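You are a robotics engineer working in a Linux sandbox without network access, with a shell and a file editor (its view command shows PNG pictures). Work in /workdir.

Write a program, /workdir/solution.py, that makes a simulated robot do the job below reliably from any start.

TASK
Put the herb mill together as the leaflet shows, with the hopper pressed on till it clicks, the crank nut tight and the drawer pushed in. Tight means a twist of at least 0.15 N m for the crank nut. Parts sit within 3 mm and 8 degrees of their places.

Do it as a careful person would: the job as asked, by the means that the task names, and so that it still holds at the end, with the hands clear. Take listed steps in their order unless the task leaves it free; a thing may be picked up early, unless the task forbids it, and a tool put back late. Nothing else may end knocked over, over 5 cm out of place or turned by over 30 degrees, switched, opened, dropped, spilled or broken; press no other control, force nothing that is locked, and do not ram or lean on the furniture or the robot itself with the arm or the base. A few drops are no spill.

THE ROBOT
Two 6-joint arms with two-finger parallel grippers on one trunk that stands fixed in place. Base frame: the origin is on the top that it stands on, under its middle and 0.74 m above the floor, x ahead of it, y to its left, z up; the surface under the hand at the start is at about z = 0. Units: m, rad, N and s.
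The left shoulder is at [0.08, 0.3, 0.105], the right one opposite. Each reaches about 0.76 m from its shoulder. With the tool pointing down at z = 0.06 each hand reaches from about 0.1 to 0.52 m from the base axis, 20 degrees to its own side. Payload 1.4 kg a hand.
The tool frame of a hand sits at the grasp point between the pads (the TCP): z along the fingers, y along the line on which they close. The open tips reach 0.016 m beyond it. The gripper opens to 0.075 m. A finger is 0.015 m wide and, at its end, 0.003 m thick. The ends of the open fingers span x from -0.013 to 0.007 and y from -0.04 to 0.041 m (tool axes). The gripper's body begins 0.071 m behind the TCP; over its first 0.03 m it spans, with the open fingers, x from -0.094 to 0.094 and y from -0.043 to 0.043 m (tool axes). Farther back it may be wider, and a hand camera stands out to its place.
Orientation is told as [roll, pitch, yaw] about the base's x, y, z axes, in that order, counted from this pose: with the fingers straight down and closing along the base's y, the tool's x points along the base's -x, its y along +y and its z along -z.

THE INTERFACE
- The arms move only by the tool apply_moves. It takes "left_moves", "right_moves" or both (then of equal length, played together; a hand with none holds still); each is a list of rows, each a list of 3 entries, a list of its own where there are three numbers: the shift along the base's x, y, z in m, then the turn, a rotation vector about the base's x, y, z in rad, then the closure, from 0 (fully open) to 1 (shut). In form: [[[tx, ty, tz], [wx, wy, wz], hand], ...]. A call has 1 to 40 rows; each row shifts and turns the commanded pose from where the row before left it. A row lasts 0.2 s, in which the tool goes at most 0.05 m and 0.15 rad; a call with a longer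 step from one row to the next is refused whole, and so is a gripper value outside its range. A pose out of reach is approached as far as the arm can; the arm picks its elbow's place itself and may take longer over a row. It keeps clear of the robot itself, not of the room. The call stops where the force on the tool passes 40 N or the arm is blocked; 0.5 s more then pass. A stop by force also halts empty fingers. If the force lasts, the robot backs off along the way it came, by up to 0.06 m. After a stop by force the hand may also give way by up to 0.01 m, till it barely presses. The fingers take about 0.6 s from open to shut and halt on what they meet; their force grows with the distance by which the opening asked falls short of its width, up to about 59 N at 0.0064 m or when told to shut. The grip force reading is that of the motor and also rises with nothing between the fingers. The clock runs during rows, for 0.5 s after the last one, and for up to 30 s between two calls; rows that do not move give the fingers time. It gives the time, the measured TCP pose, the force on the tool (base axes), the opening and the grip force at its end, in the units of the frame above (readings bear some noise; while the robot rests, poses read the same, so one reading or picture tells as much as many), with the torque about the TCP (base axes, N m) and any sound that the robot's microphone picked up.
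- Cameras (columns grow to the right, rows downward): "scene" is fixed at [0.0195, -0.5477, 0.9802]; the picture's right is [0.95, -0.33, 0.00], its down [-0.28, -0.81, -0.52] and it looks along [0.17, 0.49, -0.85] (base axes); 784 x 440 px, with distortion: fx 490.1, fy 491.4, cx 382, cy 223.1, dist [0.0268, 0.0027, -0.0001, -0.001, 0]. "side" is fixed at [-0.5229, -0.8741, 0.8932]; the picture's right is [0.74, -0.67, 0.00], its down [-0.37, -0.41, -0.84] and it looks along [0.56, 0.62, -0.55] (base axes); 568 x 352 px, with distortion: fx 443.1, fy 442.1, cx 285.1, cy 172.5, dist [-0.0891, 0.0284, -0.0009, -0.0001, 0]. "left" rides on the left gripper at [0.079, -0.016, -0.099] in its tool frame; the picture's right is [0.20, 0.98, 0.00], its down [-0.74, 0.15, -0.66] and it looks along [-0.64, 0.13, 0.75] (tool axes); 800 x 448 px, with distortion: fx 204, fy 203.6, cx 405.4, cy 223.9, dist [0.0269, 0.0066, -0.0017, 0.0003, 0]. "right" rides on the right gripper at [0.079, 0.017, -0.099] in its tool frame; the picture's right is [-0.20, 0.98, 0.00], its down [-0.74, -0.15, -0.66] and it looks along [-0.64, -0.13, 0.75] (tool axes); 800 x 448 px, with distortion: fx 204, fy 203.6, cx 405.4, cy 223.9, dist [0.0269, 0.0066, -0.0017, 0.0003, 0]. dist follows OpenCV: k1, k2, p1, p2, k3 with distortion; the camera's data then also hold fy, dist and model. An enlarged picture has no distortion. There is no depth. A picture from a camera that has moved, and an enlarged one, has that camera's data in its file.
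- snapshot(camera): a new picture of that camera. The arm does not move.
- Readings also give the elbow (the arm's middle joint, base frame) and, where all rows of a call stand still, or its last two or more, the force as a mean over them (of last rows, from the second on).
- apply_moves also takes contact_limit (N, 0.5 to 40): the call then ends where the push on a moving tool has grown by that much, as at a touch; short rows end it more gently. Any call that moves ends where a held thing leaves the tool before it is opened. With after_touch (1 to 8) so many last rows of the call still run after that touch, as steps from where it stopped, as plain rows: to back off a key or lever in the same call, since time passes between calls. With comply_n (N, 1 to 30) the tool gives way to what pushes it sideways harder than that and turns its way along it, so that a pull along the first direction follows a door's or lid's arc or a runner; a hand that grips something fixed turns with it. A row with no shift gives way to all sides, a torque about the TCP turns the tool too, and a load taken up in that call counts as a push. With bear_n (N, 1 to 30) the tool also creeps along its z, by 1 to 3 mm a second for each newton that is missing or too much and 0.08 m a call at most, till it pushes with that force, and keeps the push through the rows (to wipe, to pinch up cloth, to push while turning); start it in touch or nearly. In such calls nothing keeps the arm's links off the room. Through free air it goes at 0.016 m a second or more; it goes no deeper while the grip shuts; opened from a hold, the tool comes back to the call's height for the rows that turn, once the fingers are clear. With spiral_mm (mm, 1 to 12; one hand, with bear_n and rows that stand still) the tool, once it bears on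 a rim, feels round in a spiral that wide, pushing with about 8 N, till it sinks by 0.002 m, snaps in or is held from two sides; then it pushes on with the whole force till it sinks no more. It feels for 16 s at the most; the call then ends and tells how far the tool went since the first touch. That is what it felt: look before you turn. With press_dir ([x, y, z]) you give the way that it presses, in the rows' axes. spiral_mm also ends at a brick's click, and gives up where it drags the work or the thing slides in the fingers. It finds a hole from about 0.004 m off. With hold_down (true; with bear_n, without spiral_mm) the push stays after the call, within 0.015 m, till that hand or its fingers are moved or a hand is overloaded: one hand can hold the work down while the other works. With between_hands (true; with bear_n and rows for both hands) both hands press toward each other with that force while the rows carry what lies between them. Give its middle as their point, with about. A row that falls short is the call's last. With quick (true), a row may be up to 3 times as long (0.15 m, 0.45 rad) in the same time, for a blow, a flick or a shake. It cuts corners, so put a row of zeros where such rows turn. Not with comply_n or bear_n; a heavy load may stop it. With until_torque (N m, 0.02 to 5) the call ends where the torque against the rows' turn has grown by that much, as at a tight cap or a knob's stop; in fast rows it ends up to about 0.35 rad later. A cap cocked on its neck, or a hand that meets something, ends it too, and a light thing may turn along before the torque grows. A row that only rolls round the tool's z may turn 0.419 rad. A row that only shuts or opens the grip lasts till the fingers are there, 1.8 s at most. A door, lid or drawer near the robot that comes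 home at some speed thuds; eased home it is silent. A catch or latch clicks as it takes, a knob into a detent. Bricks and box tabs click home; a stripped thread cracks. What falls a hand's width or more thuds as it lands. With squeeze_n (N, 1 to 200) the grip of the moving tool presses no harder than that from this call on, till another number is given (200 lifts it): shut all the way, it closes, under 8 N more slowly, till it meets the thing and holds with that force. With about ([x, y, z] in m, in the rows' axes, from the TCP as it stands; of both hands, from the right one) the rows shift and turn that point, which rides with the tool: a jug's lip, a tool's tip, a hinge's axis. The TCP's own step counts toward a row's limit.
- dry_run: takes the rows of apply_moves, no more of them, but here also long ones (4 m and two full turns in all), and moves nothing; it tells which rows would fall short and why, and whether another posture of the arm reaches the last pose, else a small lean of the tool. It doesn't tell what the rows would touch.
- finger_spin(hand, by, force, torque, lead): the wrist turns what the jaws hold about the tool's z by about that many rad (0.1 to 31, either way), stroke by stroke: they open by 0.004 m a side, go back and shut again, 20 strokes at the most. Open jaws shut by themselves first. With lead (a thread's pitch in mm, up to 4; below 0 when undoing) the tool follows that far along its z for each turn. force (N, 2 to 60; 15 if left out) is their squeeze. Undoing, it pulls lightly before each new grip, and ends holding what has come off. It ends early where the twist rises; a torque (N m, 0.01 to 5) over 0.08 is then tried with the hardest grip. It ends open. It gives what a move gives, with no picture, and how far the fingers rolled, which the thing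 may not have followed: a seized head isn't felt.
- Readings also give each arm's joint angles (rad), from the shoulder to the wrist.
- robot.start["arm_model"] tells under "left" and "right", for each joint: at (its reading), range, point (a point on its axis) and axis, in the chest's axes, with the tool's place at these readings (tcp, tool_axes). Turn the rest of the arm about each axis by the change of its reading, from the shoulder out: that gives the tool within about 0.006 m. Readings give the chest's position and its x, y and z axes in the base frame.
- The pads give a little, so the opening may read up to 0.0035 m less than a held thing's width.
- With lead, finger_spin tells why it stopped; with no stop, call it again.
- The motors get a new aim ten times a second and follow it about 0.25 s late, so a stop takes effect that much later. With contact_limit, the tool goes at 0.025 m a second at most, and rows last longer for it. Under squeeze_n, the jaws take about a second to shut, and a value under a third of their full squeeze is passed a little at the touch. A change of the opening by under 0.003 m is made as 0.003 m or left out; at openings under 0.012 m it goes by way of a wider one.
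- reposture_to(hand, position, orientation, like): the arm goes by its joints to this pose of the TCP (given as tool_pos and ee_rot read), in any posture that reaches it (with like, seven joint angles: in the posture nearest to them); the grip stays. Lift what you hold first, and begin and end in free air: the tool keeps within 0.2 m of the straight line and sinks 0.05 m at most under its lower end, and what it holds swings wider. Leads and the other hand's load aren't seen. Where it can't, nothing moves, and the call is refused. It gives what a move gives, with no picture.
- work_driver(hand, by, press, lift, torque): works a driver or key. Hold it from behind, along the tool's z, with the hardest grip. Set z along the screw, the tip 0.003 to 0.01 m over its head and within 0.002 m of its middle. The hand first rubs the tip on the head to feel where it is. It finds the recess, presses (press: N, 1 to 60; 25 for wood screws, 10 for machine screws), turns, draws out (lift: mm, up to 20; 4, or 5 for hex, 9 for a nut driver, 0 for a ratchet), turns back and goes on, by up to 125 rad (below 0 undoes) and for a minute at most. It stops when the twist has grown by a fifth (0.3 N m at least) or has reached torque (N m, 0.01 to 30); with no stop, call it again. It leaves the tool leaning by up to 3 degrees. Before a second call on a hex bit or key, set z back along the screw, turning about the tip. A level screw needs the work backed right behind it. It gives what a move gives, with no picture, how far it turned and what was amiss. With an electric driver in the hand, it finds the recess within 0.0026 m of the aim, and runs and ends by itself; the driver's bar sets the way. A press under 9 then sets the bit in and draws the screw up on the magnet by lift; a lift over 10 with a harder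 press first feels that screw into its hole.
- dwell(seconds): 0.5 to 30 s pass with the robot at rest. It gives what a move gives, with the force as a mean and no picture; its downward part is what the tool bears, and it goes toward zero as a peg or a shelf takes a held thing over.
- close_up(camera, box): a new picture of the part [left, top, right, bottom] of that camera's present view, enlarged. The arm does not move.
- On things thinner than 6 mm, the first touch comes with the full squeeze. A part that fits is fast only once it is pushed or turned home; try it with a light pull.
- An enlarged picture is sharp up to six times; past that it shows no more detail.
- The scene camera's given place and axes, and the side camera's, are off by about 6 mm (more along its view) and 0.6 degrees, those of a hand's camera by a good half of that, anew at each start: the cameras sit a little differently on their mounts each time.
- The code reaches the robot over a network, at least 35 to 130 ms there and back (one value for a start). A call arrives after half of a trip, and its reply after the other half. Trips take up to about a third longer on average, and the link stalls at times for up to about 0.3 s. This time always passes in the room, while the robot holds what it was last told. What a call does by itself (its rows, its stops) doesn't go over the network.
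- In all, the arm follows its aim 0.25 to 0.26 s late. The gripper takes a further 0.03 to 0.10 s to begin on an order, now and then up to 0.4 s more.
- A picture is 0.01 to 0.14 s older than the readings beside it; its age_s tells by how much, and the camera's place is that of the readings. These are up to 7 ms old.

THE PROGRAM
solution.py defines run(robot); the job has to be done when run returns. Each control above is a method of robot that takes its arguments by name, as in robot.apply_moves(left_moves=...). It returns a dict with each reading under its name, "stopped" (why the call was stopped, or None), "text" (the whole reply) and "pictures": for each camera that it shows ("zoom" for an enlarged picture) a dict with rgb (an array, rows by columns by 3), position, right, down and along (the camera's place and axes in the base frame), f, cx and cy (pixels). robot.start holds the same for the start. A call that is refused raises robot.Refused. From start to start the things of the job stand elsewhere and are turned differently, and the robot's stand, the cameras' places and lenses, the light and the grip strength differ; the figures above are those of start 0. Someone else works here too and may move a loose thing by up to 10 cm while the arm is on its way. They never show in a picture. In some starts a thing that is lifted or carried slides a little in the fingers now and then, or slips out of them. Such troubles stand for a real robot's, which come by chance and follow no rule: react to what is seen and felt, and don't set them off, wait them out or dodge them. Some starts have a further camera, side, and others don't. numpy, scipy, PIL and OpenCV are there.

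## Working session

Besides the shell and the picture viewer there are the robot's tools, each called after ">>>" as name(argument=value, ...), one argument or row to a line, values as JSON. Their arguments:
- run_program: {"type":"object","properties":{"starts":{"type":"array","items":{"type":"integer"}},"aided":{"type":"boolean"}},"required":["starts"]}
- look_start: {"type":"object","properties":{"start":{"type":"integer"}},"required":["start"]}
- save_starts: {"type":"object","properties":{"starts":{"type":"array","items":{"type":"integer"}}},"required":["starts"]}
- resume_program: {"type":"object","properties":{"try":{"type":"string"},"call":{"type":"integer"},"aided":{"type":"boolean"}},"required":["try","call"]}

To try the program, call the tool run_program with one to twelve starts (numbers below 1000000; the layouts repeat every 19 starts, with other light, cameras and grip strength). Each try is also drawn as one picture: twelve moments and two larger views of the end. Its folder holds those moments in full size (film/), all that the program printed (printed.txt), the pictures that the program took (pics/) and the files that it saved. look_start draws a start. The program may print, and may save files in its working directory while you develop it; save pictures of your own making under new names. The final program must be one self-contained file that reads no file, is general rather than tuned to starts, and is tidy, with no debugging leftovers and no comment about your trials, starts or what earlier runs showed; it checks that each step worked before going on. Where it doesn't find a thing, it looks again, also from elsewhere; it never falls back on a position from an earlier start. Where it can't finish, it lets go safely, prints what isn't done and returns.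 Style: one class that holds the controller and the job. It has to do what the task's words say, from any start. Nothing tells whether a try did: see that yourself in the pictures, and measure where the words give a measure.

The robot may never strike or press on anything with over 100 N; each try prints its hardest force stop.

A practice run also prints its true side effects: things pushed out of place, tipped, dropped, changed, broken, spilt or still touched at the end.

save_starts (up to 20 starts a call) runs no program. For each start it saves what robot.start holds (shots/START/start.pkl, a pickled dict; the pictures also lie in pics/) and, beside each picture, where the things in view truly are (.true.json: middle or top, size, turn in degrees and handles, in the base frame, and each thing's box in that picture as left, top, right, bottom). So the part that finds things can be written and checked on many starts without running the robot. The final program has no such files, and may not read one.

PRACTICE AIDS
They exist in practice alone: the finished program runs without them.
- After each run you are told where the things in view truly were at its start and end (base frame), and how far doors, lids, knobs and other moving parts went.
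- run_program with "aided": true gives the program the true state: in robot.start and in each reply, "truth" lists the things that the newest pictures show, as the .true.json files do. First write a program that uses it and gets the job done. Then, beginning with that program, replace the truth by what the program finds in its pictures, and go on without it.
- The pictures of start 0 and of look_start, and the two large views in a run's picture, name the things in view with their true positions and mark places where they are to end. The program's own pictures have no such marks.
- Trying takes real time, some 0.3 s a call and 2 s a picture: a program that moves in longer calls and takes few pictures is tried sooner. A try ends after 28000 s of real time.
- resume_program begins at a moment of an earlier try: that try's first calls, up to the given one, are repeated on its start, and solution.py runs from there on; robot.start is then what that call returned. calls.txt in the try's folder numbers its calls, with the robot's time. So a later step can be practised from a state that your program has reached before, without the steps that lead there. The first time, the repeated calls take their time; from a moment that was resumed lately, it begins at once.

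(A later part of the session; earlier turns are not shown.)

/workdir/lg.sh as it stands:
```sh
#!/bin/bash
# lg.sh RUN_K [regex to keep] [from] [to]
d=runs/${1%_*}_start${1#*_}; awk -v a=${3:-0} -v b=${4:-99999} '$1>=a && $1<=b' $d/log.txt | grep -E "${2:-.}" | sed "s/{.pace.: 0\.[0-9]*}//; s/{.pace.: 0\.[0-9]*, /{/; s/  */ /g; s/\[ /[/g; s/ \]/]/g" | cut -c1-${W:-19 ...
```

```bash
cd /workdir; W=210 ./lg.sh 054_146 'WATCH|drive|HELD|PLAN|STEP|END|SETBACK|FREE|fingers' 100 215
```

```text
 101 193.2 WATCH ring h 5.5 -> 5.3 aside 0.9 off [0.1 -0.7 -0.2 -4.6 4.3 -5.] sd [0.2 0.2 0.2 4.4 4.8 4.9] gap 47.1 
 102 194.8 drive left by [-0.2 0.6 -8.3] to [388.5 251. 84.9] err [-0.6 -0.4 3.1 -4.4 5.7 -6.1] dq [1.3 0.8 -13.4 16.5 6.5 6.4] F [2.7 -1.4 6.6] Mz -0.01 {'free': False}
 104 194.8 WATCH ring h -3.0 -> -0.1 aside 0.9 off [-0.5 -0.5 2.9 -5.6 4.8 -5.7] sd [0.2 0.2 0.2 4.5 4.9 5.3] gap 47.1 
 105 196.5 fingers left 56.0 -> 56.2 N 0.7
 106 198.9 drive left by [-8.7 -5.6 38.6] to [380.4 245.4 125.6] err [2.3 -0.5 3.2 -6.9 -14.3 3.4] dq [2. -4.9 -6. -3.9 4. -2.3] F [-0.5 0.9 -2.8] Mz -0.05 
 108 198.9 END fit ring h -0.2 ? None
 108 198.9 STEP fit spindle
 108 198.9 PLAN spindle skew 0 err ? ('left', 'tilt 15', None) 0s
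 109 200.7 fingers left 29.6 -> 30.2 N 0.1
 110 205.9 drive right by [-240.8 -436.2 20.1] to [252.7 -301.5 257.8] err [0.9 -0.1 0.4 0.4 -2.7 4.3] dq [-3.4 1. -0.6 -3.1 -5. -5.9] F [2. 0.9 2.3] Mz 0.03 
 111 209.3 drive left by [-131.5 128.3 -27.2] to [251.1 373.1 103.6] err [0.7 -0.4 0.7 -2. -8. 17.4] dq [0.7 -5.1 1.4 -4.6 0.4 -17.4] F [0.2 1.2 2.2] Mz -0.02 
 113 210.9 drive left by [5.2 1.3 -23.7] to [257.3 373.5 80.5] err [0.5 0.7 1. 5.2 -4.3 -3.3] dq [-0.3 -3.3 -1. -1.1 -2.7 3.8] F [0.4 1.2 2.1] Mz 0.06 
 115 212.3 drive left by [3. -0.5 -13.5] to [260.8 373.4 67.7] err [-0.2 0.6 0.7 4. -4.8 -8.4] dq [1.1 -6.2 2.2 -1. 0.1 9.9] F [-0.5 1.3 1.6] Mz -0.07 
 117 213.5 drive left by [0.8 -0.4 -3.5] to [261.5 373.4 65.] err [0.7 0.2 0.4 3.8 -0.4 -1.4] dq [-2.8 1.2 -2.4 -0.5 -3.6 -0.5] F [-0.3 1. 1.5] Mz -0.02 
 118 214.7 fingers left 0.0 -> 11.1 N 57.6
 119 216.9 drive left by [0. 0. 30.] to [262.2 373.5 95.2] err [-2.2 -0.5 -1.7 -0.5 5.7 0.2] dq [-0.1 -3.1 8.5 0.2 -1.5 0.] F [0.3 0.7 -4.1] Mz -0.01 
 120 216.9 HELD spindle True gap 11.1 ?
 121 222.0 drive left by [125.5 -119. 76.3] to [385.8 253.8 169.7] err [0.8 0.3 -3.8 5.8 17.7 -2.] dq [-0.4 18. -7.7 8.1 -2.6 2.5] F [-4.4 1.9 -4.4] Mz -0.06 
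 122 222.0 HELD spindle True gap 11.1 ?
 123 226.5 drive right by [140.1 367.3 -119.5] to [392.6 64.9 136.8] err [0.3 1.4 -1. 5.8 -3.7 2.8] dq [0.9 -2.7 10.6 -14.2 -2.7 -0.8] F [-6.1 -5.2 -3.4] Mz 0.01 
 127 226.5 WATCH spindle h 45.0 -> 50.5 aside 1.6 off [0.7 -0.5 5.5 1.2 33. -0.6] sd [0.3 0.3 0.3 4.3 5.8 51.5] gap 11.1 
 128 228.5 drive left by [-3. 0.6 -14.7] to [384.5 254. 151.6] err [-2.3 0.7 -1. -0.3 7.5 2.8] dq [1.7 -2.5 5.6 4.3 0.9 -1.5] F [5.3 -0.1 0.6] Mz -0.08 {'free': True}
 130 228.5 WATCH spindle h 36.0 -> 34.4 aside 2.1 off [-1.9 0.3 -1.6 -0.6 6.7 2.3] sd [0.3 0.2 0.3 3.8 5.3 51.2] gap 11.1 
 131 230.0 drive left by [1.5 -0.4 -7.4] to [384.5 254.1 142.6] err [-0.5 0.1 1.2 -0.8 3.4 4.6] dq [0.8 1.4 -7. 8.7 -0. -4.] F [4.3 -0.4 0.6] Mz -0.07 {'free': False}
 133 230.0 WATCH spindle h 27.0 -> 28.1 aside 0.2 off [0.1 0. 1.1 -1.7 -2.4 7.1] sd [0.3 0.3 0.2 4.2 6.3 50.9] gap 11.1 
 134 231.8 drive left by [0.1 -0.1 -4.] to [384.7 254.1 139.6] err [-0.2 1.2 -0.4 2.2 3.3 1.4] dq [2.6 1.7 -0.9 2.8 -1.3 1.7] F [0.9 0.1 1.] Mz 0.05 {'free': False}
 136 231.8 WATCH spindle h 24.0 -> 23.2 aside 1.6 off [-0.6 1.1 -0.8 4.5 13.7 3.5] sd [0.3 0.3 0.2 4.2 6.3 50.7] gap 11.1 
 137 233.5 drive left by [-0.3 -0.8 -8.3] to [384.5 254.1 130.5] err [-0.7 0.8 -1.3 3.1 6.2 1.5] dq [0.8 3.1 0.6 2.8 -2.3 0.1] F [5.3 -0.3 0.2] Mz 0.03 {'free': False}
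 139 233.5 WATCH spindle h 15.0 -> 13.5 aside 1.3 off [-0.8 0.8 -1.5 3.5 8. 2.5] sd [0.3 0.3 0.2 4.3 6.7 50.2] gap 11.1 
 140 235.0 drive left by [0.2 -0.6 -5.6] to [384.6 254.1 123.7] err [-0.6 0. -1.5 -2.2 5.8 2.7] dq [1.2 2.6 2.3 0.5 2.3 -2.3] F [4.7 -1.4 0.9] Mz 0.07 {'free': False}
 142 235.0 WATCH spindle h 8.0 -> 5.9 aside 2.6 off [-2. -0.6 -2.1 -2.7 26.2 1.] sd [0.3 0.3 0.2 4.5 7. 46.4] gap 11.1 
 143 236.5 drive left by [0.2 0.4 3.9] to [384.5 254.2 125.9] err [-0.8 -0.2 -0.5 -2.4 4.7 -0.5] dq [0.8 0.9 0.4 3. 3.3 0.1] F [3.1 0.2 2.1] Mz -0.01 {'free': np.False_}
 145 236.5 WATCH spindle h 10.0 -> 9.5 aside 1.0 off [-0.9 -0.1 -0.5 -2.5 4.6 2.9] sd [0.3 0.3 0.2 4.3 7.2 44.9] gap 11.1 
 146 238.0 drive left by [0.6 -0. 0.5] to [384.6 254.2 125.8] err [-1.5 0.6 -1.1 -0.3 4.7 0.5] dq [1.6 -1.8 5.3 1. 1.3 0.7] F [4.7 -0.9 1.] Mz 0.04 {'free': np.False_}
 148 238.0 WATCH spindle h 10.0 -> 8.8 aside 1.3 off [-1.2 0.2 -1.2 -1.3 3.4 0.5] sd [0.3 0.3 0.2 4.2 7.1 44.7] gap 11.1 
 149 239.7 drive left by [1. -0.3 1.2] to [384.6 254.2 125.9] err [-0.1 0.6 0.5 -0.8 -2.8 -1.7] dq [2.3 -3.4 2.1 -1.5 1.8 3.6] F [-1.1 0. -4.] Mz 0.05 {'free': np.False_}
 151 239.7 WATCH spindle h 10.0 -> 10.5 aside 0.8 off [0.6 0.3 0.5 0.2 -7.5 -1.4] sd [0.3 0.3 0.2 4.2 6.9 44.8] gap 11.1 
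 152 242.2 drive left by [-0.2 -0.3 -11.5] to [384.9 254.2 114.8] err [-0.6 0.4 6.7 2.6 -5.4 1.3] dq [-0.8 -8.1 -17.1 20.2 -3.8 -0.9] F [1. 0.1 9.6] Mz -0.09 {'free': False}
 154 242.2 WATCH spindle h -1.0 -> 5.4 aside 0.6 off [-0.5 0.2 6.4 -1. -2.8 1.] sd [0.3 0.3 0.2 4.2 7.2 45.] gap 11.1 
 155 248.7 drive left by [0.7 -0.2 -7.4] to [385.1 254.2 113.7] err [-1.6 0.2 7.4 -2. -13.2 3.] dq [-0.1 -19.3 -6.2 12.2 -1. -3.] F [-6.6 1.6 1.8] Mz -0.06 {'free': False}
 157 248.7 WATCH spindle h -2.0 -> 5.3 aside 0.6 off [-0.4 -0.1 7.3 -1.9 -7.8 4.2] sd [0.3 0.3 0.2 4.2 7.1 45.] gap 11.1 
 158 250.3 drive left by [1. 0. 5.1] to [385.1 254.2 125.9] err [-1. 0.3 -4.5 1.8 2. -0.2] dq [-0.2 -1.4 18.7 -15.1 -1.4 0.5] F [-3.6 1.2 -4.1] Mz 0.02 {'free': np.False_}
 160 250.3 WATCH spindle h 10.3 -> 5.5 aside 1.2 off [-1. 0.3 -4.8 0.9 3.8 -1.1] sd [0.3 0.3 0.2 4.3 7.3 45.1] gap 11.1 
 161 251.8 drive left by [0.8 -0.3 6.8] to [385.1 254.3 127.9] err [-0.2 0.2 -3.5 1.6 5.7 -0.9] dq [0.1 4.6 8. -6.7 -0.4 1.2] F [-4.8 1. -2.9] Mz 0.05 {'free': np.False_}
 163 251.8 WATCH spindle h 12.3 -> 8.6 aside 0.6 off [-0.4 0.4 -3.7 2. 3.7 -1.8] sd [0.3 0.3 0.2 4.2 7.1 45.4] gap 11.1 
 164 253.3 drive left by [0.1 -0.3 -9.6] to [385.2 254.3 114.6] err [-1.6 0.9 6.3 0.2 -6.5 -2.] dq [1.8 -13.3 -9.8 16.8 0.3 3.9] F [2.9 0.6 5.2] Mz -0.05 {'free': False}
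 166 253.3 WATCH spindle h -1.0 -> 5.4 aside 1.1 off [-0.7 0.4 6.4 -0.2 -13.2 -0.4] sd [0.3 0.3 0.2 4.3 6.9 45.6] gap 11.1 
 167 259.8 drive left by [1.6 -0.5 -7.3] to [385.4 254.3 113.5] err [-1.2 0.1 7.5 -5.7 -11. -1.7] dq [2.1 -16.4 -10.2 14.9 5.1 2.1] F [-7.2 2. 3.] Mz -0.01 {'free': False}
 169 259.8 WATCH spindle h -2.0 -> 5.4 aside 0.6 off [-0.3 -0.1 7.4 -6.6 -10.6 0.4] sd [0.3 0.3 0.2 4.3 7.3 45.8] gap 11.1 
 170 261.3 drive left by [1.1 -0.3 5.1] to [385.5 254.3 125.9] err [-0.2 0. -4.3 -1.6 7.6 3.9] dq [1.1 6.4 9. -8.1 1.5 -3.6] F [-3.8 1.3 -3.5] Mz -0.06 {'free': np.False_}
 172 261.3 WATCH spindle h 10.4 -> 5.6 aside 0.9 off [-0.7 -0.2 -4.9 -1.2 8.8 6.2] sd [0.3 0.3 0.2 4.3 7.1 46.1] gap 11.1 
 173 263.0 drive left by [0.1 0.1 -6.6] to [385.5 254.3 114.5] err [-1.5 0.1 6.4 -1.9 -7.5 5.4] dq [-0.1 -13.7 -9.6 15.4 -1.2 -5.5] F [1.9 0.2 5.9] Mz 0.05 {'free': False}
 175 263.0 WATCH spindle h -1.0 -> 5.4 aside 0.8 off [-0.5 -0.2 6.4 -2.4 -10.1 6.9] sd [0.3 0.3 0.2 4.3 7.1 46.3] gap 11.1 
 176 269.4 drive left by [1.2 0.1 -7.4] to [385.7 254.3 113.4] err [-1.3 -0. 7.6 -2. -9.5 0.7] dq [-0.3 -15. -12.5 17.8 0.3 -1.3] F [-7.1 0.6 3.5] Mz -0.06 {'free': False}
 178 269.4 WATCH spindle h -2.0 -> 5.5 aside 0.6 off [-0.3 -0.3 7.5 -2.5 -8. 1.6] sd [0.3 0.3 0.2 4.2 7.2 46.5] gap 11.1 
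 179 271.1 drive left by [0.9 0.1 5.] to [385.6 254.4 126.] err [-0.3 -0.2 -4.4 0.9 9.7 -0.3] dq [-0.5 8.1 6.9 -5.3 0.3 -0.3] F [-4.7 -0.1 -1.] Mz 0.05 {'free': np.False_}
 181 271.1 WATCH spindle h 10.5 -> 5.6 aside 0.9 off [-0.7 -0.1 -4.9 0.1 9.1 0.8] sd [0.3 0.3 0.2 4.3 7.2 46.7] gap 11.1 
 182 272.6 drive left by [0.1 0.1 -6.6] to [385.7 254.4 114.5] err [-1.7 -0.2 6.4 -0.8 -11. 0.9] dq [-1.9 -17.3 -5.1 11.2 -1.7 -2.4] F [1.6 0.5 7.4] Mz 0.05 {'free': False}
 184 272.6 WATCH spindle h -1.0 -> 5.5 aside 0.8 off [-0.5 -0.1 6.5 -2. -13.2 3.2] sd [0.3 0.3 0.2 4.3 7.1 46.9] gap 11.1 
 185 279.1 drive left by [1.4 0. -7.4] to [385.7 254.5 113.5] err [-0.8 0. 7.6 -1.5 -8.6 -2.] dq [0.1 -12.4 -15.3 19. 1. 1.8] F [-7.6 2.4 5.1] Mz -0.08 {'free': False}
 187 279.1 WATCH spindle h -2.0 -> 5.5 aside 0.6 off [-0.3 -0.3 7.5 -2.4 -7.6 0.5] sd [0.3 0.3 0.2 4.3 6.9 47.1] gap 11.1 
 187 279.1 SETBACK fit spindle Setback("the spindle won't go in") ['fit', 'insert', 'pass_gate']
 187 279.1 FREE left spindle gap 11.1
 188 281.6 drive left by [0.1 0. 39.5] to [385. 254.4 160.4] err [2.9 -0.5 -11.5 1.5 16.8 1.7] dq [0. 22.5 18.3 -24. 0.2 -1.8] F [-3.2 1.2 -4.3] Mz -0.02 {'free': False}
 189 283.0 drive left by [0. -0. 20.] to [387.9 253.9 168.9] err [1.9 -0.3 -7.9 -0.1 6.7 -0.9] dq [0.3 9.1 20.5 -23.1 1.4 0.8] F [-5. 1. -4.6] Mz -0.01 
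 190 289.9 drive left by [-147.4 242. -56.8] to [242.4 495.5 104.2] err [-1.3 -0.5 -5. -11.5 16.3 -3.4] dq [0.2 15. 4.1 0.6 -2. 4.2] F [3.1 1.7 0.2] Mz -0.11 
 191 289.9 HELD spindle True gap 11.1 ?
 192 291.5 drive left by [2.4 1.8 -19.2] to [243.4 496.6 79.9] err [0.9 1.4 -1.3 5.6 -3.6 -4.1] dq [0.7 1.2 5.1 -12.8 0.1 5.] F [-0.2 0.2 0.7] Mz -0.06 {'free': False}
 193 292.5 drive left by [-0.9 -1.4 -7.7] to [243.4 496.6 70.9] err [-0.2 0.6 1.4 3.7 0. -2.8] dq [0.5 -2.4 -3.3 3.1 -1.5 4.] F [0.9 -0.6 4.1] Mz -0.08 {'free': False}
 194 293.8 fingers left 20.6 -> 21.1 N 0.1
 195 296.2 drive left by [-8.8 -8.8 38.] to [237. 491. 110.6] err [2.3 1.9 1.9 3.3 -7.2 4.6] dq [0.5 4.3 -10.2 -1.5 1.4 -4.7] F [-1.1 -0.4 -3.5] Mz -0.01 
 196 299.8 drive left by [-24.8 12.7 50.7] to [214.5 505.6 163.2] err [1.6 3.7 4. 17.2 -10.8 -0.6] dq [2.9 -1.2 -8.8 -10.3 0.2 4.3] F [-0.2 -1.2 -3.3] Mz -0.05 
 198 304.0 drive left by [106.5 136.4 -17.9] to [322.9 645.4 150.6] err [-0.2 1.4 -2.2 -3.3 6.5 1.1] dq [1.4 9.1 -4.8 1.9 -2.4 1.7] F [-3.8 -2.8 -1.9] Mz -0.09 
 200 305.6 drive left by [0. 0. 50.] to [322.6 646.8 195.7] err [0.8 0.3 -0. 3.3 -6.4 0.4] dq [-0. -2.8 6.5 -9.8 2.3 -1.8] F [-3.6 -3.8 -3.7] Mz -0.03 
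 200 305.6 FREE right None gap 75.0
 201 307.9 drive right by [-0. -0. 60.] to [392.4 71.1 196.9] err [-0.2 1.4 0.9 4.2 -7. 4.4] dq [2.6 -3.6 4.4 -8.2 0.3 -2.2] F [4.3 5.1 2.8] Mz -0.02 
 202 313.9 drive left by [-75.4 -346.8 64.8] to [247.8 299.9 260.3] err [-1. 0.2 1.8 1.4 -7.1 1.2] dq [-1. -5.5 -3.2 1.6 -2.4 -0.9] F [1.7 0.5 2.1] Mz 0.03 
 203 317.9 drive right by [-140.5 -373.7 59.2] to [251.9 -301.7 257.5] err [-0.5 -0.2 1.1 3.9 1.5 -3.] dq [-4.6 2.3 -7. 6.2 -4. 1.1] F [1.7 1.9 3.2] Mz 0.01 
 204 320.6 drive left by [80.9 -4.5 -116.1] to [327.4 295.3 145.5] err [1.2 -0.1 0.4 1.7 -3.4 -2.] dq [-1.5 1.7 -2.5 -2.6 -1.1 0.9] F [0.2 -1. 2.1] Mz -0.07 
 206 323.5 drive left by [101.2 -88.3 63.9] to [430. 207. 210.1] err [-0.1 0.3 -0.6 -2.4 8.7 -2.3] dq [3.6 4.9 -6.5 7.1 7.3 3.6] F [-3.8 2.3 -2.7] Mz -0.11 
 207 323.5 STEP fit spindle
 207 323.5 PLAN spindle skew 0 err ? ('left', 'tilt 14', None) 0s
 208 325.2 fingers left 29.6 -> 29.1 N 0.2
 209 329.4 drive left by [-189.8 286.2 -97.8] to [240.4 492.6 111.7] err [0.6 2.1 2. 14.4 -4.3 6.3] dq [-0.7 -5.4 -1.9 -5.8 -8.6 -4.7] F [-2.4 -0.9 -0.9] Mz -0.07 
 211 331.0 drive left by [2.1 2.1 -26.] to [244. 497.1 88.4] err [-0.4 -0.7 -0.7 0.9 -2.2 1.4] dq [-0.2 -4.6 7.3 -4.8 0.5 -1.7] F [0.2 0.1 3.] Mz -0.03 
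 213 332.4 drive left by [2.6 3.3 -12.7] to [246.1 499.6 75.4] err [-1. -0.7 -1. -1.6 -0.4 0.1] dq [1.7 -2.8 6.7 -3. 1.7 1.3] F [0.1 -0.8 2.1] Mz 0.09 
 215 333.6 drive left by [1.5 1.5 -1.9] to [246.6 500.2 72.6] err [-0.9 -0.2 -0.3 -2. 1.2 -4.1] dq [2. -0.7 1.9 0.9 2. 5.8] F [-1.7 -2.8 -1.3] Mz -0.06 
```

```bash
cd /workdir; W=210 ./lg.sh 054_148 '.' 246 282; echo; W=210 ./lg.sh 054_150 'drive|fingers|NUT|STEP|END|SETBACK|FREE|RESET' 560 680
```

```text
 246 354.6 fingers right 19.0 -> 19.0 N 0.1
 247 357.9 drive right by [-26.9 158.5 -9.] to [302. 7.9 199.4] err [-0.7 -4.2 -1.1 3.3 6.2 -1.4] dq [-8.9 -16.2 26.3 -8.1 -9.2 -4.6] F [-4. -5.1 -5.4] Mz -0.05 
 248 357.9 match right hopper score 0.55 sur 2 n 360 d [2.5 2.3 0.8 3.9 0.1 -1.2] sd [2.5 2.5 2.7 9.4 8.8 32.6] px/mm 4.0
 249 360.4 drive right by [8.2 23. -42.] to [308.8 26.2 154.8] err [-0.8 -2.7 -3.2 -14.4 8.6 -2.2] dq [-1.4 4.2 4.1 8.4 2.2 -0.4] F [0.2 -1.5 0.9] Mz 0.05 
 250 360.4 match right hopper score 0.52 sur 0 n 352 d [0. 0.3 -0.6 1.2 2.3 -0.6] sd [1.5 1.5 1.7 5.9 5.7 32.5] px/mm 4.4
 251 361.9 drive right by [3.7 12.8 -21.1] to [312.4 35.9 130.3] err [1.3 0.9 -0.1 -2.8 -2.1 2.5] dq [-0. 7.4 -10. 4. 2.2 -3.6] F [0.4 0.1 2.5] Mz 0.09 
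 252 361.9 match right hopper score 0.52 sur 1 n 346 d [0.4 0.6 -0.4 1.2 -0.3 -0.2] sd [1.1 1.1 1.2 4.5 4.4 32.4] px/mm 4.5
 253 363.0 drive right by [-1.1 1.7 -4.8] to [313.2 38. 125.] err [-0.2 1.7 2.8 1.8 -7. -2.6] dq [4.8 -0.3 -9.7 3.6 6.9 5.4] F [0.8 0.4 2.] Mz 0.11 
 254 363.9 drive right by [0.2 -1.7 -2.8] to [313.2 38. 125.] err [2.5 -0.3 1.1 5. -3.6 -3.8] dq [-5.2 -0.5 -2.5 -3. -0.7 -1.1] F [-1.4 -0.5 1.5] Mz -0.05 
 255 364.9 drive right by [-2.5 0.3 -1.1] to [313.2 38. 125.] err [-1.4 0.5 -1. -2.1 4.5 6.4] dq [2.2 2.4 -0.4 2.7 -3.7 -3.2] F [-0.6 -0.6 0.2] Mz -0.06 
 256 366.0 drive right by [1.4 -0.5 1.] to [313.2 38. 125.] err [2.1 -2. -1.1 0.6 -3. -7.1] dq [-6. -4. 10.4 -8.6 2.3 0.3] F [4.2 4.9 3.6] Mz 0.12 
 257 370.2 AIM right [0. 150.7 113. 148.1 27. -1.8] tilt 23 moved [2. -3. -7.5 -14.7 -0.1 -9.9] F [-1.1 0.4 -4.6]
 258 375.2 AIM right [0. 180.3 134.5 167.9 26.9 -1.4] tilt 22 moved [-0.5 -0. -0.4 2.6 1.7 -5.9] F [-1.2 -2.4 -4.4]
 259 380.5 AIM right [0. 210.2 157.1 197.2 32.8 -2.] tilt 22 moved [0.1 0.1 -0.6 1.1 3.3 -4.5] F [-0.9 -1.1 -5.2]
 260 381.9 drive right by [-1.6 2.9 11.5] to [315.3 36. 127.] err [-0.6 -5.3 -4.5 -19.6 8.3 2.1] dq [-4.6 1.1 12.1 8.4 2.7 -8.7] F [0.4 -1.6 -6.] Mz -0.09 {'free': False}
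 261 384.6 drive right by [-10.5 -23.7 75.2] to [304.2 6.9 197.7] err [-0.2 2.9 3.5 18.2 -4.9 4.5] dq [1.3 -4.9 -4. -8.4 -8.4 0.3] F [-1.4 0. -2.8] Mz -0.07 
 261 384.6 SETBACK press_hopper Setback("the hopper doesn't click") ['press_hopper']
 261 384.6 FREE left None gap 12.6
 261 384.6 FREE right None gap 19.0
 262 388.3 drive right by [-47. -310.7 59.8] to [257.1 -300.8 261.] err [-0.1 1.1 -0.9 -0.8 3. -2.2] dq [10. 0.4 2.7 -0.1 7.9 9.3] F [1. 0.8 2.2] Mz 0.07 
 263 391.1 drive left by [56.3 -184.2 -126.8] to [313.7 116.1 139.] err [1.9 0.6 -2.3 0.9 -1.7 -2.2] dq [4.4 4.2 5.4 -9.9 1.4 6.7] F [0.7 1.3 2.3] Mz -0.04 
 264 391.1 match left base score 0.49 sur 4 n 107 d [0.8 -0.9 -1. -6.3 1.2 -3.6] sd [3.1 2.8 2.1 5.2 6.7 20.9] px/mm 2.7
 265 394.8 drive left by [23.8 -168. -6.8] to [339.2 -51. 130.7] err [0.7 -2.4 -1.3 -10.8 9.6 -6.9] dq [4.7 4.1 -1.1 -9.2 17.5 4.5] F [1.1 -0.4 2.7] Mz -0.1 
 266 394.8 match left base score 0.83 sur 2 n 66 d [0.5 0.3 0.7 1.4 -4.9 7.8] sd [2.1 2.4 1.8 7.1 5.3 7.6] px/mm 3.4
 266 394.8 STEP press_hopper
 267 399.1 drive left by [-82.4 351.7 127.8] to [257.5 297.8 256.7] err [-0.9 1.2 -1.4 2.9 4.5 3.1] dq [3.7 -1.6 4.8 1.3 -2. 2.3] F [1.4 -2.4 3.6] Mz 0.09 
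 268 400.0 fingers right 19.0 -> 19.0 N 0.0
 269 403.6 drive right by [46.8 309.8 -60.4] to [303. 9.1 198.8] err [1.3 2.8 -0.3 10.1 -2.3 3.7] dq [-0.1 2.4 0.1 -11.6 -5.7 -1.7] F [-4.6 -5. -3.9] Mz -0.09 
 270 403.6 match right hopper score 0.56 sur 0 n 359 d [0.9 0.4 1.3 3.1 -0.2 -0.5] sd [2.6 2.5 2.4 7.3 7. 32.9] px/mm 4.0
 271 406.1 drive right by [4.8 14.9 -42.6] to [309.6 26.6 154.6] err [0.7 -2.3 -0.7 -2.9 3.7 0.3] dq [-5.6 -1.4 4. 2.7 -3.1 -5.2] F [1. -0.4 3.2] Mz 0.09 
 272 406.1 match right hopper score 0.53 sur 0 n 349 d [-0.6 0.6 -0.1 1.4 1.4 1.] sd [1.6 1.5 1.7 5.3 5.2 32.8] px/mm 4.3
 273 407.6 drive right by [1.6 12.4 -23.6] to [313.1 36.3 130.2] err [0.1 -0.4 -1.7 -9.5 5.8 0.2] dq [-0.2 9.9 -9.3 10.5 1. -1.1] F [0.9 -0.1 1.9] Mz 0.1 
 274 407.6 match right hopper score 0.51 sur 1 n 342 d [0.5 0.6 -0.5 1.3 -0.1 -0.2] sd [1.1 1.1 1.2 4.2 4.1 32.7] px/mm 4.6
 275 408.6 drive right by [0.1 2.8 -3.3] to [313.9 38.4 125.] err [0.5 -1.1 -0.8 -1.8 -1.1 0.4] dq [-1.8 -1.6 5.4 -2.6 1. -2.9] F [4.2 4.2 1.7] Mz 0.04 
 276 409.6 drive right by [-0.5 1.1 0.8] to [313.9 38.4 125.] err [0.6 -0.8 -1.3 -0.9 -0.4 1.2] dq [-2.1 -0.8 6.4 -4.7 -0.4 -3.5] F [-2.5 -3.4 -3.2] Mz 0.02 
 277 410.5 drive right by [-0.6 0.8 1.3] to [313.9 38.4 125.] err [0.6 -0. -0.6 0.4 -2.9 0.5] dq [-0.2 -0.7 3.7 -4.9 1.7 -1.4] F [-2.8 -4.8 -3.] Mz 0.08 
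 278 414.7 REPLY ['heard: snap']
 278 414.7 AIM right [0. 151.2 113. 147.6 27.8 -2.] tilt 23 moved [-1.1 -0.8 -2.4 -19.9 13.1 -4.4] F [-1.9 -2.1 -1.8]
 279 415.7 drive right by [1.1 0.8 5.4] to [314.5 38.4 127.4] err [3. -1.6 -0.6 0.3 3.2 -7.] dq [-8.9 4.1 -3.4 1.4 -3.2 -0.8] F [3.1 6.4 2.7] Mz -0.06 {'free': False}
 280 418.4 drive right by [-13.8 -27.5 71.3] to [303.7 9.3 198.1] err [1.1 1.1 1. 5.3 -4.3 -2.8] dq [-0.3 0.4 -3.3 -4.2 0.9 2.4] F [-0.5 0.7 -2.8] Mz -0.05 
 280 418.4 END press_hopper
 280 418.4 STEP fit bush
 280 418.4 PLAN bush skew 0 err ? ('left', 'tilt 36', None) 0s
 281 422.3 drive right by [-47.8 -311.2 62.1] to [257. -300.9 261.3] err [-2.1 -0. 0.3 -0.1 1.7 -5.2] dq [2.7 -4.1 -1. 6.9 4.9 6.2] F [2.3 1.6 3.1] Mz 0.06 
 282 423.4 fingers left 41.0 -> 40.6 N 0.1

 560 755.0 fingers left 43.9 -> 43.3 N 0.1
 561 759.2 drive left by [-7.6 -8.5 0.2] to [368.3 96.5 170.6] err [-0.1 1. -2.1 0.9 -3.8 -2.4] dq [0.8 -6. 17.4 -18.9 -1. 7.3] F [-0.7 4.3 -2.7] Mz -0.09 
 561 759.2 NUT 15 {'until_torque': 0.25} None h 4.8 None
 563 760.5 drive left by [-1. -1.8 1.9] to [367.7 96.4 170.3] err [0.8 0.2 0.5 1.7 -1.2 5.2] dq [0.7 4.8 -6.4 5.2 -4.3 -3.9] F [-1.4 3.7 -1.9] Mz -0.02 
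 564 762.7 fingers left 0.0 -> 26.2 N 10.6
 565 769.6 drive left by [7.5 9.8 -2.5] to [375.1 106.3 168.2] err [0.9 0.5 1.5 1.9 0.4 -0.7] dq [1.3 4.8 -12.7 12.8 -1. 4.9] F [-5. -3.6 -0.3] Mz 0.09 {'free': False, 'until_torque': 0.25}
 566 771.3 fingers left 43.9 -> 44.2 N 0.1
 567 775.6 drive left by [-8. -9.4 -0.] to [367.7 96.4 170.3] err [0.2 1.5 -0.4 0.3 0.3 -0.4] dq [3.7 -4.4 6.5 -5.7 2.4 5.2] F [-0.7 4.4 -1.7] Mz -0.07 
 567 775.6 NUT 15 {'until_torque': 0.25} None h 4.5 None
 569 778.1 fingers left 0.0 -> 26.2 N 5.4
 570 785.8 drive left by [7.1 10.5 -2.7] to [375.1 106.5 168.] err [1.3 -1.1 2.2 -5.1 0.5 -3.6] dq [-0.3 7.2 -14.3 8.6 5.9 2.4] F [-5.2 -3. -0.1] Mz 0.07 {'free': False, 'until_torque': 0.25}
 571 787.5 fingers left 43.9 -> 44.0 N 0.2
 572 791.8 drive left by [-8.4 -8.4 -0.6] to [367.7 96.6 170.1] err [-0. 0.7 -0.3 -2.5 -6.4 -0.3] dq [0.1 -6.7 12. -13.9 -2.4 3.4] F [-0.9 4.2 -2.5] Mz -0.09 
 572 791.8 NUT 15 {'until_torque': 0.25} None h 4.3 None
 574 794.2 fingers left 0.0 -> 26.4 N 7.9
 575 801.0 drive left by [7.5 10.7 -3.5] to [375.2 106.7 167.7] err [1. -2.7 2.5 -8. -3.7 -4.5] dq [-4.3 2.9 -8.2 -3.9 6.8 -4.6] F [-3.7 -3. -0.6] Mz 0.1 {'free': False, 'until_torque': 0.25}
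 576 802.7 fingers left 43.9 -> 44.0 N 0.1
 577 807.0 drive left by [-8.1 -6.6 -0.8] to [367.7 96.8 169.8] err [0.2 1.5 -0.7 3. 3.1 6.6] dq [2.7 2.7 -2.1 7.9 -1.9 -5.2] F [-1.3 4.5 -2.3] Mz -0.03 
 577 807.0 NUT 15 {'until_torque': 0.25} None h 4.0 None
 579 808.3 drive left by [-0.2 -2.4 -0.] to [367.7 96.7 169.5] err [-0.6 3.3 -3.3 21.2 3.6 -3.2] dq [1.6 -1.7 15.1 -8. -6.2 16.7] F [2.4 -5. 1.8] Mz 0.05 
 580 809.3 drive left by [0.6 -3.3 3.3] to [367.7 96.7 169.5] err [0.5 0.2 1.6 -1.5 -2.7 4.3] dq [0.7 0.9 -6. 5.1 -3. -3.7] F [-0.5 4.7 -2.3] Mz 0.0 
 581 811.6 fingers left 0.0 -> 26.4 N 8.5
 582 818.4 drive left by [7.4 10.4 -3.4] to [375.1 106.6 167.4] err [1.2 -2.4 2.3 -8. 3.8 -4.5] dq [-2.8 9.2 -15.8 6.4 8.7 -2.7] F [-5.3 -3.3 -0.5] Mz 0.09 {'free': False, 'until_torque': 0.25}
 583 820.1 fingers left 43.9 -> 44.0 N 0.1
 584 824.3 drive left by [-8.4 -7. -0.7] to [367.7 96.7 169.5] err [-0.2 1.6 0.2 1.1 -1.5 -1.5] dq [2.3 -7.1 7.9 -6.1 0.7 6.7] F [-0.6 5. -3.2] Mz -0.08 
 584 824.3 NUT 15 {'until_torque': 0.25} None h 3.7 None
 586 825.6 drive left by [0.2 -2.7 -0.9] to [367.7 96.6 169.1] err [-0.9 -1.4 -0. -0.4 -4.9 -0.5] dq [-6.4 0.1 2.1 -2.2 -6.2 -4.5] F [-0.5 3.9 -3.] Mz 0.02 
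 587 827.9 fingers left 0.0 -> 26.4 N 8.0
 588 834.7 drive left by [8.6 11.1 -2.1] to [375.1 106.5 167.1] err [1.1 -0.6 1.2 -2.9 6.1 1.] dq [0.3 6.9 -11.4 6.4 3.6 -4.] F [-4.9 -2.1 0.8] Mz 0.08 {'free': False, 'until_torque': 0.25}
 589 836.4 fingers left 43.9 -> 44.0 N 0.0
 590 840.6 drive left by [-8.1 -8.2 0.4] to [367.7 96.6 169.1] err [-0.4 0.9 -0.3 -1.6 -4.1 1.4] dq [-0.2 -5.5 8.6 -6.8 -2.6 -0.3] F [-0.6 4.8 -2.4] Mz -0.06 
 590 840.6 NUT 15 {'until_torque': 0.25} None h 3.4 None
 592 843.1 fingers left 0.0 -> 26.4 N 8.5
 593 850.0 drive left by [7.1 10.8 -1.9] to [374.9 106.7 166.9] err [1.2 -1.3 1.9 0.2 4.7 0.5] dq [-2.8 6.9 -15.2 7.3 -0.4 -6.5] F [-3.7 -3.5 -0.1] Mz 0.11 {'free': False, 'until_torque': 0.25}
 594 851.7 fingers left 43.9 -> 44.0 N 0.1
 595 856.2 drive left by [-8.3 -8. 0.] to [367.5 96.9 168.9] err [-0.2 0.8 -0.1 1.5 -3.7 -0.5] dq [-0.3 -4.3 7.1 -6.9 -3.1 3.6] F [-0.7 3.8 -3.3] Mz -0.05 
 595 856.2 NUT 15 {'until_torque': 0.25} None h 3.2 None
 597 858.7 fingers left 0.0 -> 26.4 N 8.2
 598 865.5 drive left by [7.8 9.8 -3.1] to [375.1 106.5 166.6] err [1.2 -1.7 2.8 -0.8 5.2 -0.3] dq [-3.5 7.5 -19.2 10.7 0.7 -6.9] F [-4.7 -3. -0.4] Mz 0.1 {'free': False, 'until_torque': 0.25}
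 599 867.2 fingers left 43.9 -> 44.0 N 0.2
 600 871.5 drive left by [-8.3 -7.7 -1.1] to [367.7 96.6 168.7] err [0.8 0. 1.3 4.1 -1.7 0.7] dq [0.2 2.8 -6.4 3.3 -3.5 3.] F [-0.8 3.8 -3.] Mz -0.09 
 600 871.5 NUT 15 {'until_torque': 0.25} None h 2.9 None
 602 873.9 fingers left 0.0 -> 26.4 N 8.3
 603 881.2 drive left by [7.1 9.7 -3.5] to [375.1 106.3 166.2] err [0.8 -1.8 3.2 -3. -2.9 -1.4] dq [-3.7 0.8 -11.2 1.9 1.4 -5.9] F [-4.3 -2.5 -0.2] Mz 0.09 {'free': False, 'until_torque': 0.25}
 604 883.1 fingers left 43.9 -> 44.0 N 0.1
 605 887.3 drive left by [-7.7 -7.3 -1.6] to [367.7 96.4 168.3] err [-0.9 1.5 -0.1 2.1 3.2 -1.1] dq [1.6 -4.8 3.7 2.8 2.4 2.5] F [-0.8 4.5 -2.3] Mz -0.06 
 605 887.3 NUT 15 {'until_torque': 0.25} None h 2.5 None
 607 888.6 drive left by [0.6 -2.4 -0.2] to [367.6 96.3 168.] err [0.1 1.2 0.3 -1.4 -1.3 7.5] dq [1.6 -0.1 -1.5 5.7 -3.5 -7.6] F [-1.7 3.6 -1.7] Mz -0.07 
 608 890.8 fingers left 0.0 -> 26.4 N 8.7
 609 897.8 drive left by [7.1 9.7 -2.7] to [375.1 106.1 165.9] err [0.5 -2.1 2.6 -1. -0.6 -1.7] dq [-5.4 1.8 -11.1 2.5 -0.5 -7.] F [-3.7 -3.5 -0.1] Mz 0.12 {'free': False, 'until_torque': 0.25}
 610 899.5 fingers left 43.9 -> 44.0 N 0.0
 611 903.7 drive left by [-7.3 -7.3 -0.9] to [367.6 96.3 168.] err [-0.1 1.2 -0.8 5.1 -1.7 -4.5] dq [1.1 -5.6 11.1 -11.8 -0.5 11.6] F [-1.1 5.2 -1.5] Mz -0.08 
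 611 903.7 NUT 15 {'until_torque': 0.25} None h 2.2 None
 613 905.2 fingers left 0.0 -> 25.7 N 54.5
 614 912.0 drive left by [7.5 11.4 -0.9] to [374.8 106.7 165.7] err [1.3 -0.2 1.2 -1.4 -0.5 -0.9] dq [0.9 5.2 -10. 6. 1.7 2.3] F [-4.2 -3.7 0.3] Mz 0.09 {'free': False, 'until_torque': 0.25}
 615 913.7 fingers left 43.9 -> 43.8 N 0.0
 616 918.1 drive left by [-8.5 -9.1 0.5] to [367.4 96.8 167.8] err [-1.8 0.8 0. 2.2 -1.2 3.1] dq [-4.3 -3.4 2.9 7.2 -6.2 -7.4] F [-1.2 4.5 -2.] Mz -0.09 
 616 918.1 NUT 15 {'until_torque': 0.25} None h 2.0 None
 618 920.1 fingers left 0.0 -> 25.1 N 53.8
 619 928.6 drive left by [8.9 10.3 -2.] to [374.8 106.6 165.5] err [1.2 0.4 2.3 -0.3 -3. 3.6] dq [1.7 -0.7 -7.5 2.6 -1. -3.1] F [-4.7 -2.8 1.4] Mz 0.08 {'free': False, 'until_torque': 0.25}
 620 930.2 fingers left 43.9 -> 44.0 N 0.1
 621 934.7 drive left by [-7.8 -9.8 -0.6] to [367.3 96.7 167.5] err [-1.1 -0.2 -0.4 3.7 5. -0.6] dq [-2.5 2.3 -4.1 10.6 0.2 -3.6] F [-0.9 5.3 -2.9] Mz -0.12 
 621 934.7 NUT 15 {'until_torque': 0.25} None h 1.8 None
 623 936.2 fingers left 0.0 -> 26.0 N 53.9
 624 943.8 drive left by [9. 10.8 -1.7] to [374.9 106.7 165.2] err [0.8 0.8 1.7 0.7 -3.1 7.5] dq [1.8 -5.2 -0.2 -5.2 -3.4 -9.3] F [-5. -2.1 -0.2] Mz 0.03 {'free': False, 'until_torque': 0.25}
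 625 945.5 fingers left 43.9 -> 43.8 N 0.0
 626 949.8 drive left by [-7.9 -10. -0.1] to [367.4 96.8 167.3] err [-1.2 0.8 -2.3 8.1 3.5 0.3] dq [-2.7 1.4 5.7 2.3 -3.7 -1.3] F [-1.1 3.8 -1.6] Mz -0.05 
 626 949.8 NUT 15 {'until_torque': 0.25} None h 1.5 None
 628 951.0 drive left by [1. -1.8 1.7] to [367.3 96.7 167.] err [-0.7 0.5 -1.3 2.5 3.1 0.] dq [-0.3 0. 3.2 1.5 0.5 -0.9] F [-2. 3.8 -2.] Mz 0.05 
 629 952.3 fingers left 0.0 -> 25.3 N 54.1
 630 960.0 drive left by [7.5 10.2 -2.5] to [374.7 106.6 164.9] err [1. -0.2 2.2 -5.4 -5.2 1.1] dq [1.6 -1.7 -3.4 -2.8 4.1 -1.9] F [-4.7 -3.8 -0.6] Mz 0.09 {'free': False, 'until_torque': 0.25}
 631 961.6 fingers left 43.9 -> 44.2 N 0.1
 632 965.9 drive left by [-8.1 -8.9 -0.5] to [367.3 96.7 167.] err [-1.1 0.1 -1.4 -0.2 2.6 -3.4] dq [-1.1 -3.3 7.5 -3.5 3.1 1.] F [-1.5 5.6 -2.5] Mz -0.07 
 632 965.9 NUT 15 {'until_torque': 0.25} None h 1.2 None
 634 967.3 fingers left 0.0 -> 25.7 N 53.7
 635 974.2 drive left by [8. 9.5 -1.] to [374.8 106.2 164.6] err [1.4 0.8 1.5 0.7 1.4 1.7] dq [3. 5.1 -12.2 10.9 0.1 2.7] F [-5.6 -2.6 -1.] Mz 0.1 {'free': False, 'until_torque': 0.25}
 636 975.9 fingers left 43.9 -> 43.8 N 0.1
 637 980.4 drive left by [-8.4 -9.9 0.2] to [367.4 96.4 166.7] err [0.2 0.6 -1. 3.7 2.3 -4.4] dq [2.2 -1.4 5.4 -6.8 3.3 9.1] F [-0.5 4. -1.7] Mz -0.06 
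 637 980.4 NUT 15 {'until_torque': 0.25} None h 0.9 None
 639 981.8 fingers left 0.0 -> 25.3 N 54.0
 640 991.1 drive left by [7.1 9.4 -1.1] to [374.8 106.2 164.4] err [1.4 0.1 1.5 3.8 -6. 4.8] dq [-1.1 -2.6 -3.9 -4.5 -6.7 -7.] F [-5.2 -1.7 -0.5] Mz 0.1 {'free': False, 'until_torque': 0.25}
 641 992.7 fingers left 43.9 -> 44.2 N 0.1
 642 997.2 drive left by [-8.5 -9.5 0.2] to [367.3 96.3 166.4] err [-1.3 -0.2 -0.8 4.7 5.4 1.1] dq [-3.4 3.7 -4.4 12.8 -1.6 -6.6] F [-0.9 5.1 -2.8] Mz -0.08 
 642 997.2 NUT 15 {'until_torque': 0.25} None h 0.7 None
 644 998.7 drive left by [2.7 0.3 0.3] to [367.9 96.4 166.3] err [-0.5 5.7 -6.1 23. 10.4 4.5] dq [7. 0.8 19.2 -3.7 -4.3 10.4] F [-0.6 -1.7 1.2] Mz 0.05 
 645 1000.0 drive left by [0.5 -5.7 6.1] to [367.9 96.4 166.3] err [-0. -0.8 0.9 -0.9 -0.4 -1.3] dq [-1.4 0.9 -4.5 3. 0.1 -0.5] F [-1. 3.9 -2.6] Mz 0.03 
 646 1001.3 fingers left 0.0 -> 25.7 N 53.7
 647 1007.3 drive left by [7.8 10.8 -3.] to [375.3 106.3 164.2] err [-1.6 -1.6 3.5 -8.1 5.5 258.9] dq [-37.7 -197.8 244.4 -402.8 -147.3 -443.2] F [1.7 0.4 1.1] Mz -0.03 {'free': False, 'until_torque': 0.25}
 648 1008.6 fingers left 43.9 -> 43.8 N 0.1
 649 1009.4 RESET left False
 650 1013.3 drive left by [-5.7 -8. -1.4] to [367.9 96.4 166.3] err [-1.2 0.1 -1.1 -5.9 1.4 -1.9] dq [-0.4 -5.9 8.9 -4.5 4.8 -2.7] F [-1.5 4.8 -2.5] Mz -0.09 
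 650 1013.3 NUT 15 {'until_torque': 0.25} stopped in row 25 (right hand): the held thing left the tool; the commanded pose is now the measured one h 0.5 None
 652 1014.6 drive left by [2.3 -2. 0.8] to [368.6 95.8 166.3] err [-1.2 0.4 -0.5 8.8 0.6 -1.5] dq [-4.1 -0.1 1.9 4. -5.7 1.6] F [-1.5 3.7 -2.6] Mz -0.03 
 653 1015.9 fingers left 0.0 -> 25.7 N 54.0
 654 1023.0 drive left by [2.2 6.5 -2.3] to [369.9 102.5 164.3] err [2.1 -1.1 2.8 -6.3 -6.6 6.4] dq [-1.8 3. -6.3 -6.2 -5.9 -6.2] F [-4.5 0.7 -2.7] Mz 0.1 {'free': False, 'until_torque': 0.25}
 655 1024.2 fingers left 43.9 -> 43.8 N 0.1
 656 1027.3 drive left by [-3.8 -6.6 -1.] to [368.6 95.8 166.3] err [-1.1 0.8 -0. -0.2 4.7 0.3] dq [0.5 -2.5 -0.5 8.3 3.2 -3.] F [-1.3 4.4 -3.2] Mz -0.06 
 656 1027.3 NUT 8 {'until_torque': 0.25} None h 0.5 None
 656 1027.3 SETBACK tighten_nut Setback("the fingers missed the crank's knob") ['tighten_nut', 'screw_down']
 656 1027.3 FREE left None gap 43.8
 657 1028.3 fingers left 52.8 -> 52.8 N 0.1
 658 1030.6 drive left by [-33.2 -9.3 20.3] to [334.3 87.3 186.8] err [-0.8 0.5 1.8 -6.1 -8.4 -0.6] dq [-2.5 -10.1 6.8 -6.2 -4. -0.3] F [1. 1. -4.] Mz -0.09 {'free': False}
 659 1031.7 drive left by [0. 0. 10.] to [333.6 87.8 198.6] err [-0. -0.7 -0.7 -4. -3.3 -1.4] dq [-1.4 -2.5 6.8 -9.6 -0.4 0.3] F [0.1 3.1 -3.1] Mz -0.1 
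 659 1031.7 FREE right None gap 0.0
 660 1032.9 fingers right 9.0 -> 9.9 N 0.1
 661 1033.8 RESET right False
 662 1035.8 drive right by [0.5 -35. 19.3] to [440.2 25.2 200.] err [-0.6 0. -3.7 -1.1 6.7 1.2] dq [0.1 1.3 11. -6.4 -2.3 0.6] F [-0.3 1.7 -2.2] Mz -0.05 {'free': False}
 663 1038.8 drive left by [-86.1 211.4 58.1] to [247.5 298.2 256.5] err [-1.1 0.2 4.4 0. -16.6 7.9] dq [-2.4 -8.7 -9.7 1.9 -6.5 -8.1] F [0.9 -2.1 -3.1] Mz 0.05 
 664 1043.3 drive right by [-184.7 -323.8 58.5] to [255.2 -298.7 255.7] err [-0.6 0.5 3.8 1.1 -18.4 4.2] dq [0.1 -10.1 -5.5 -2.8 -3.4 -2.5] F [2.2 1. 2.] Mz 0.09 
 665 1046.8 drive right by [71.9 293.7 -102.] to [326.5 -4.5 157.5] err [-1.4 -1. -0.6 0.1 2. 5.5] dq [-1.1 -3.5 6.1 0.1 -3.7 -5.7] F [-2.7 -3.1 -2.2] Mz 0.03 
 667 1053.6 drive right by [127.5 27.4 30.6] to [452.7 22.1 188.3] err [-1.4 -1.5 -3.5 -8.8 5.5 -4.9] dq [1.4 -4.3 15.2 -3.4 6.9 3.6] F [-7.1 -3.1 -3.8] Mz -0.1 
 668 1053.6 STEP tighten_nut
 669 1059.8 drive right by [-196.4 -319.6 70.6] to [255.3 -298.8 255.8] err [1.7 0.5 2.3 -4.1 -3.6 2.] dq [7.3 6.9 -11.3 0.8 6.4 1.8] F [1.7 1.2 3.] Mz 0.07 
 670 1061.0 fingers left 43.9 -> 43.8 N 0.0
 671 1064.1 drive left by [88.5 -212. -76.4] to [334.4 86.8 186.4] err [-1.1 0.7 -6.5 18. 12.8 1.1] dq [-2. 12.3 7.2 6.1 -1. -4.4] F [0.2 0.8 2.5] Mz -0.04 
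 673 1065.8 drive left by [21.1 2.2 -5.7] to [355. 91.4 174.8] err [-0.2 3. -1.3 12. 5.2 2.] dq [3.8 -0.5 3.6 5.2 -1.9 5.6] F [0. -1.4 2.8] Mz 0.08 
 675 1067.5 drive left by [11.1 -0.5 -5.9] to [366. 94.3 168.] err [0.1 2. -1.9 4.9 5.3 1.] dq [4.5 -0.5 5.9 -1.2 2.6 4.] F [-0.4 -1.6 2.5] Mz 0.07 
 676 1068.7 drive left by [-0.1 -2. 1.9] to [366. 94.3 168.] err [0.3 -1.4 -0.8 -3.3 0.8 -4.3] dq [-0.5 1.3 1.7 -6.8 4.4 2.3] F [-1.2 3.8 -1.3] Mz -0.07 
 678 1070.0 drive left by [2.2 1.5 -1.2] to [368.7 94.8 166.6] err [0.9 -0.3 1. 0.9 -4.6 2.5] dq [-0.4 2.4 -3.8 -0.7 -5.1 -0.2] F [-3.1 3.3 -2.8] Mz -0.02 
 679 1071.0 drive left by [-0.9 0.3 -1.] to [368.7 94.8 166.6] err [0.7 -0.5 1.7 -1.4 -3.1 -2.3] dq [0.7 -1.1 -3.3 -2.6 0.5 5.1] F [1.8 -4.3 1.6] Mz 0.07 
 680 1072.1 drive left by [-0.7 0.5 -1.7] to [368.7 94.8 166.6] err [-0.4 0.3 0.5 -0.2 0.5 -2.3] dq [0.2 -3.2 1.2 0.1 1.9 2.7] F [1.5 -3.7 0.2] Mz 0.03 
```

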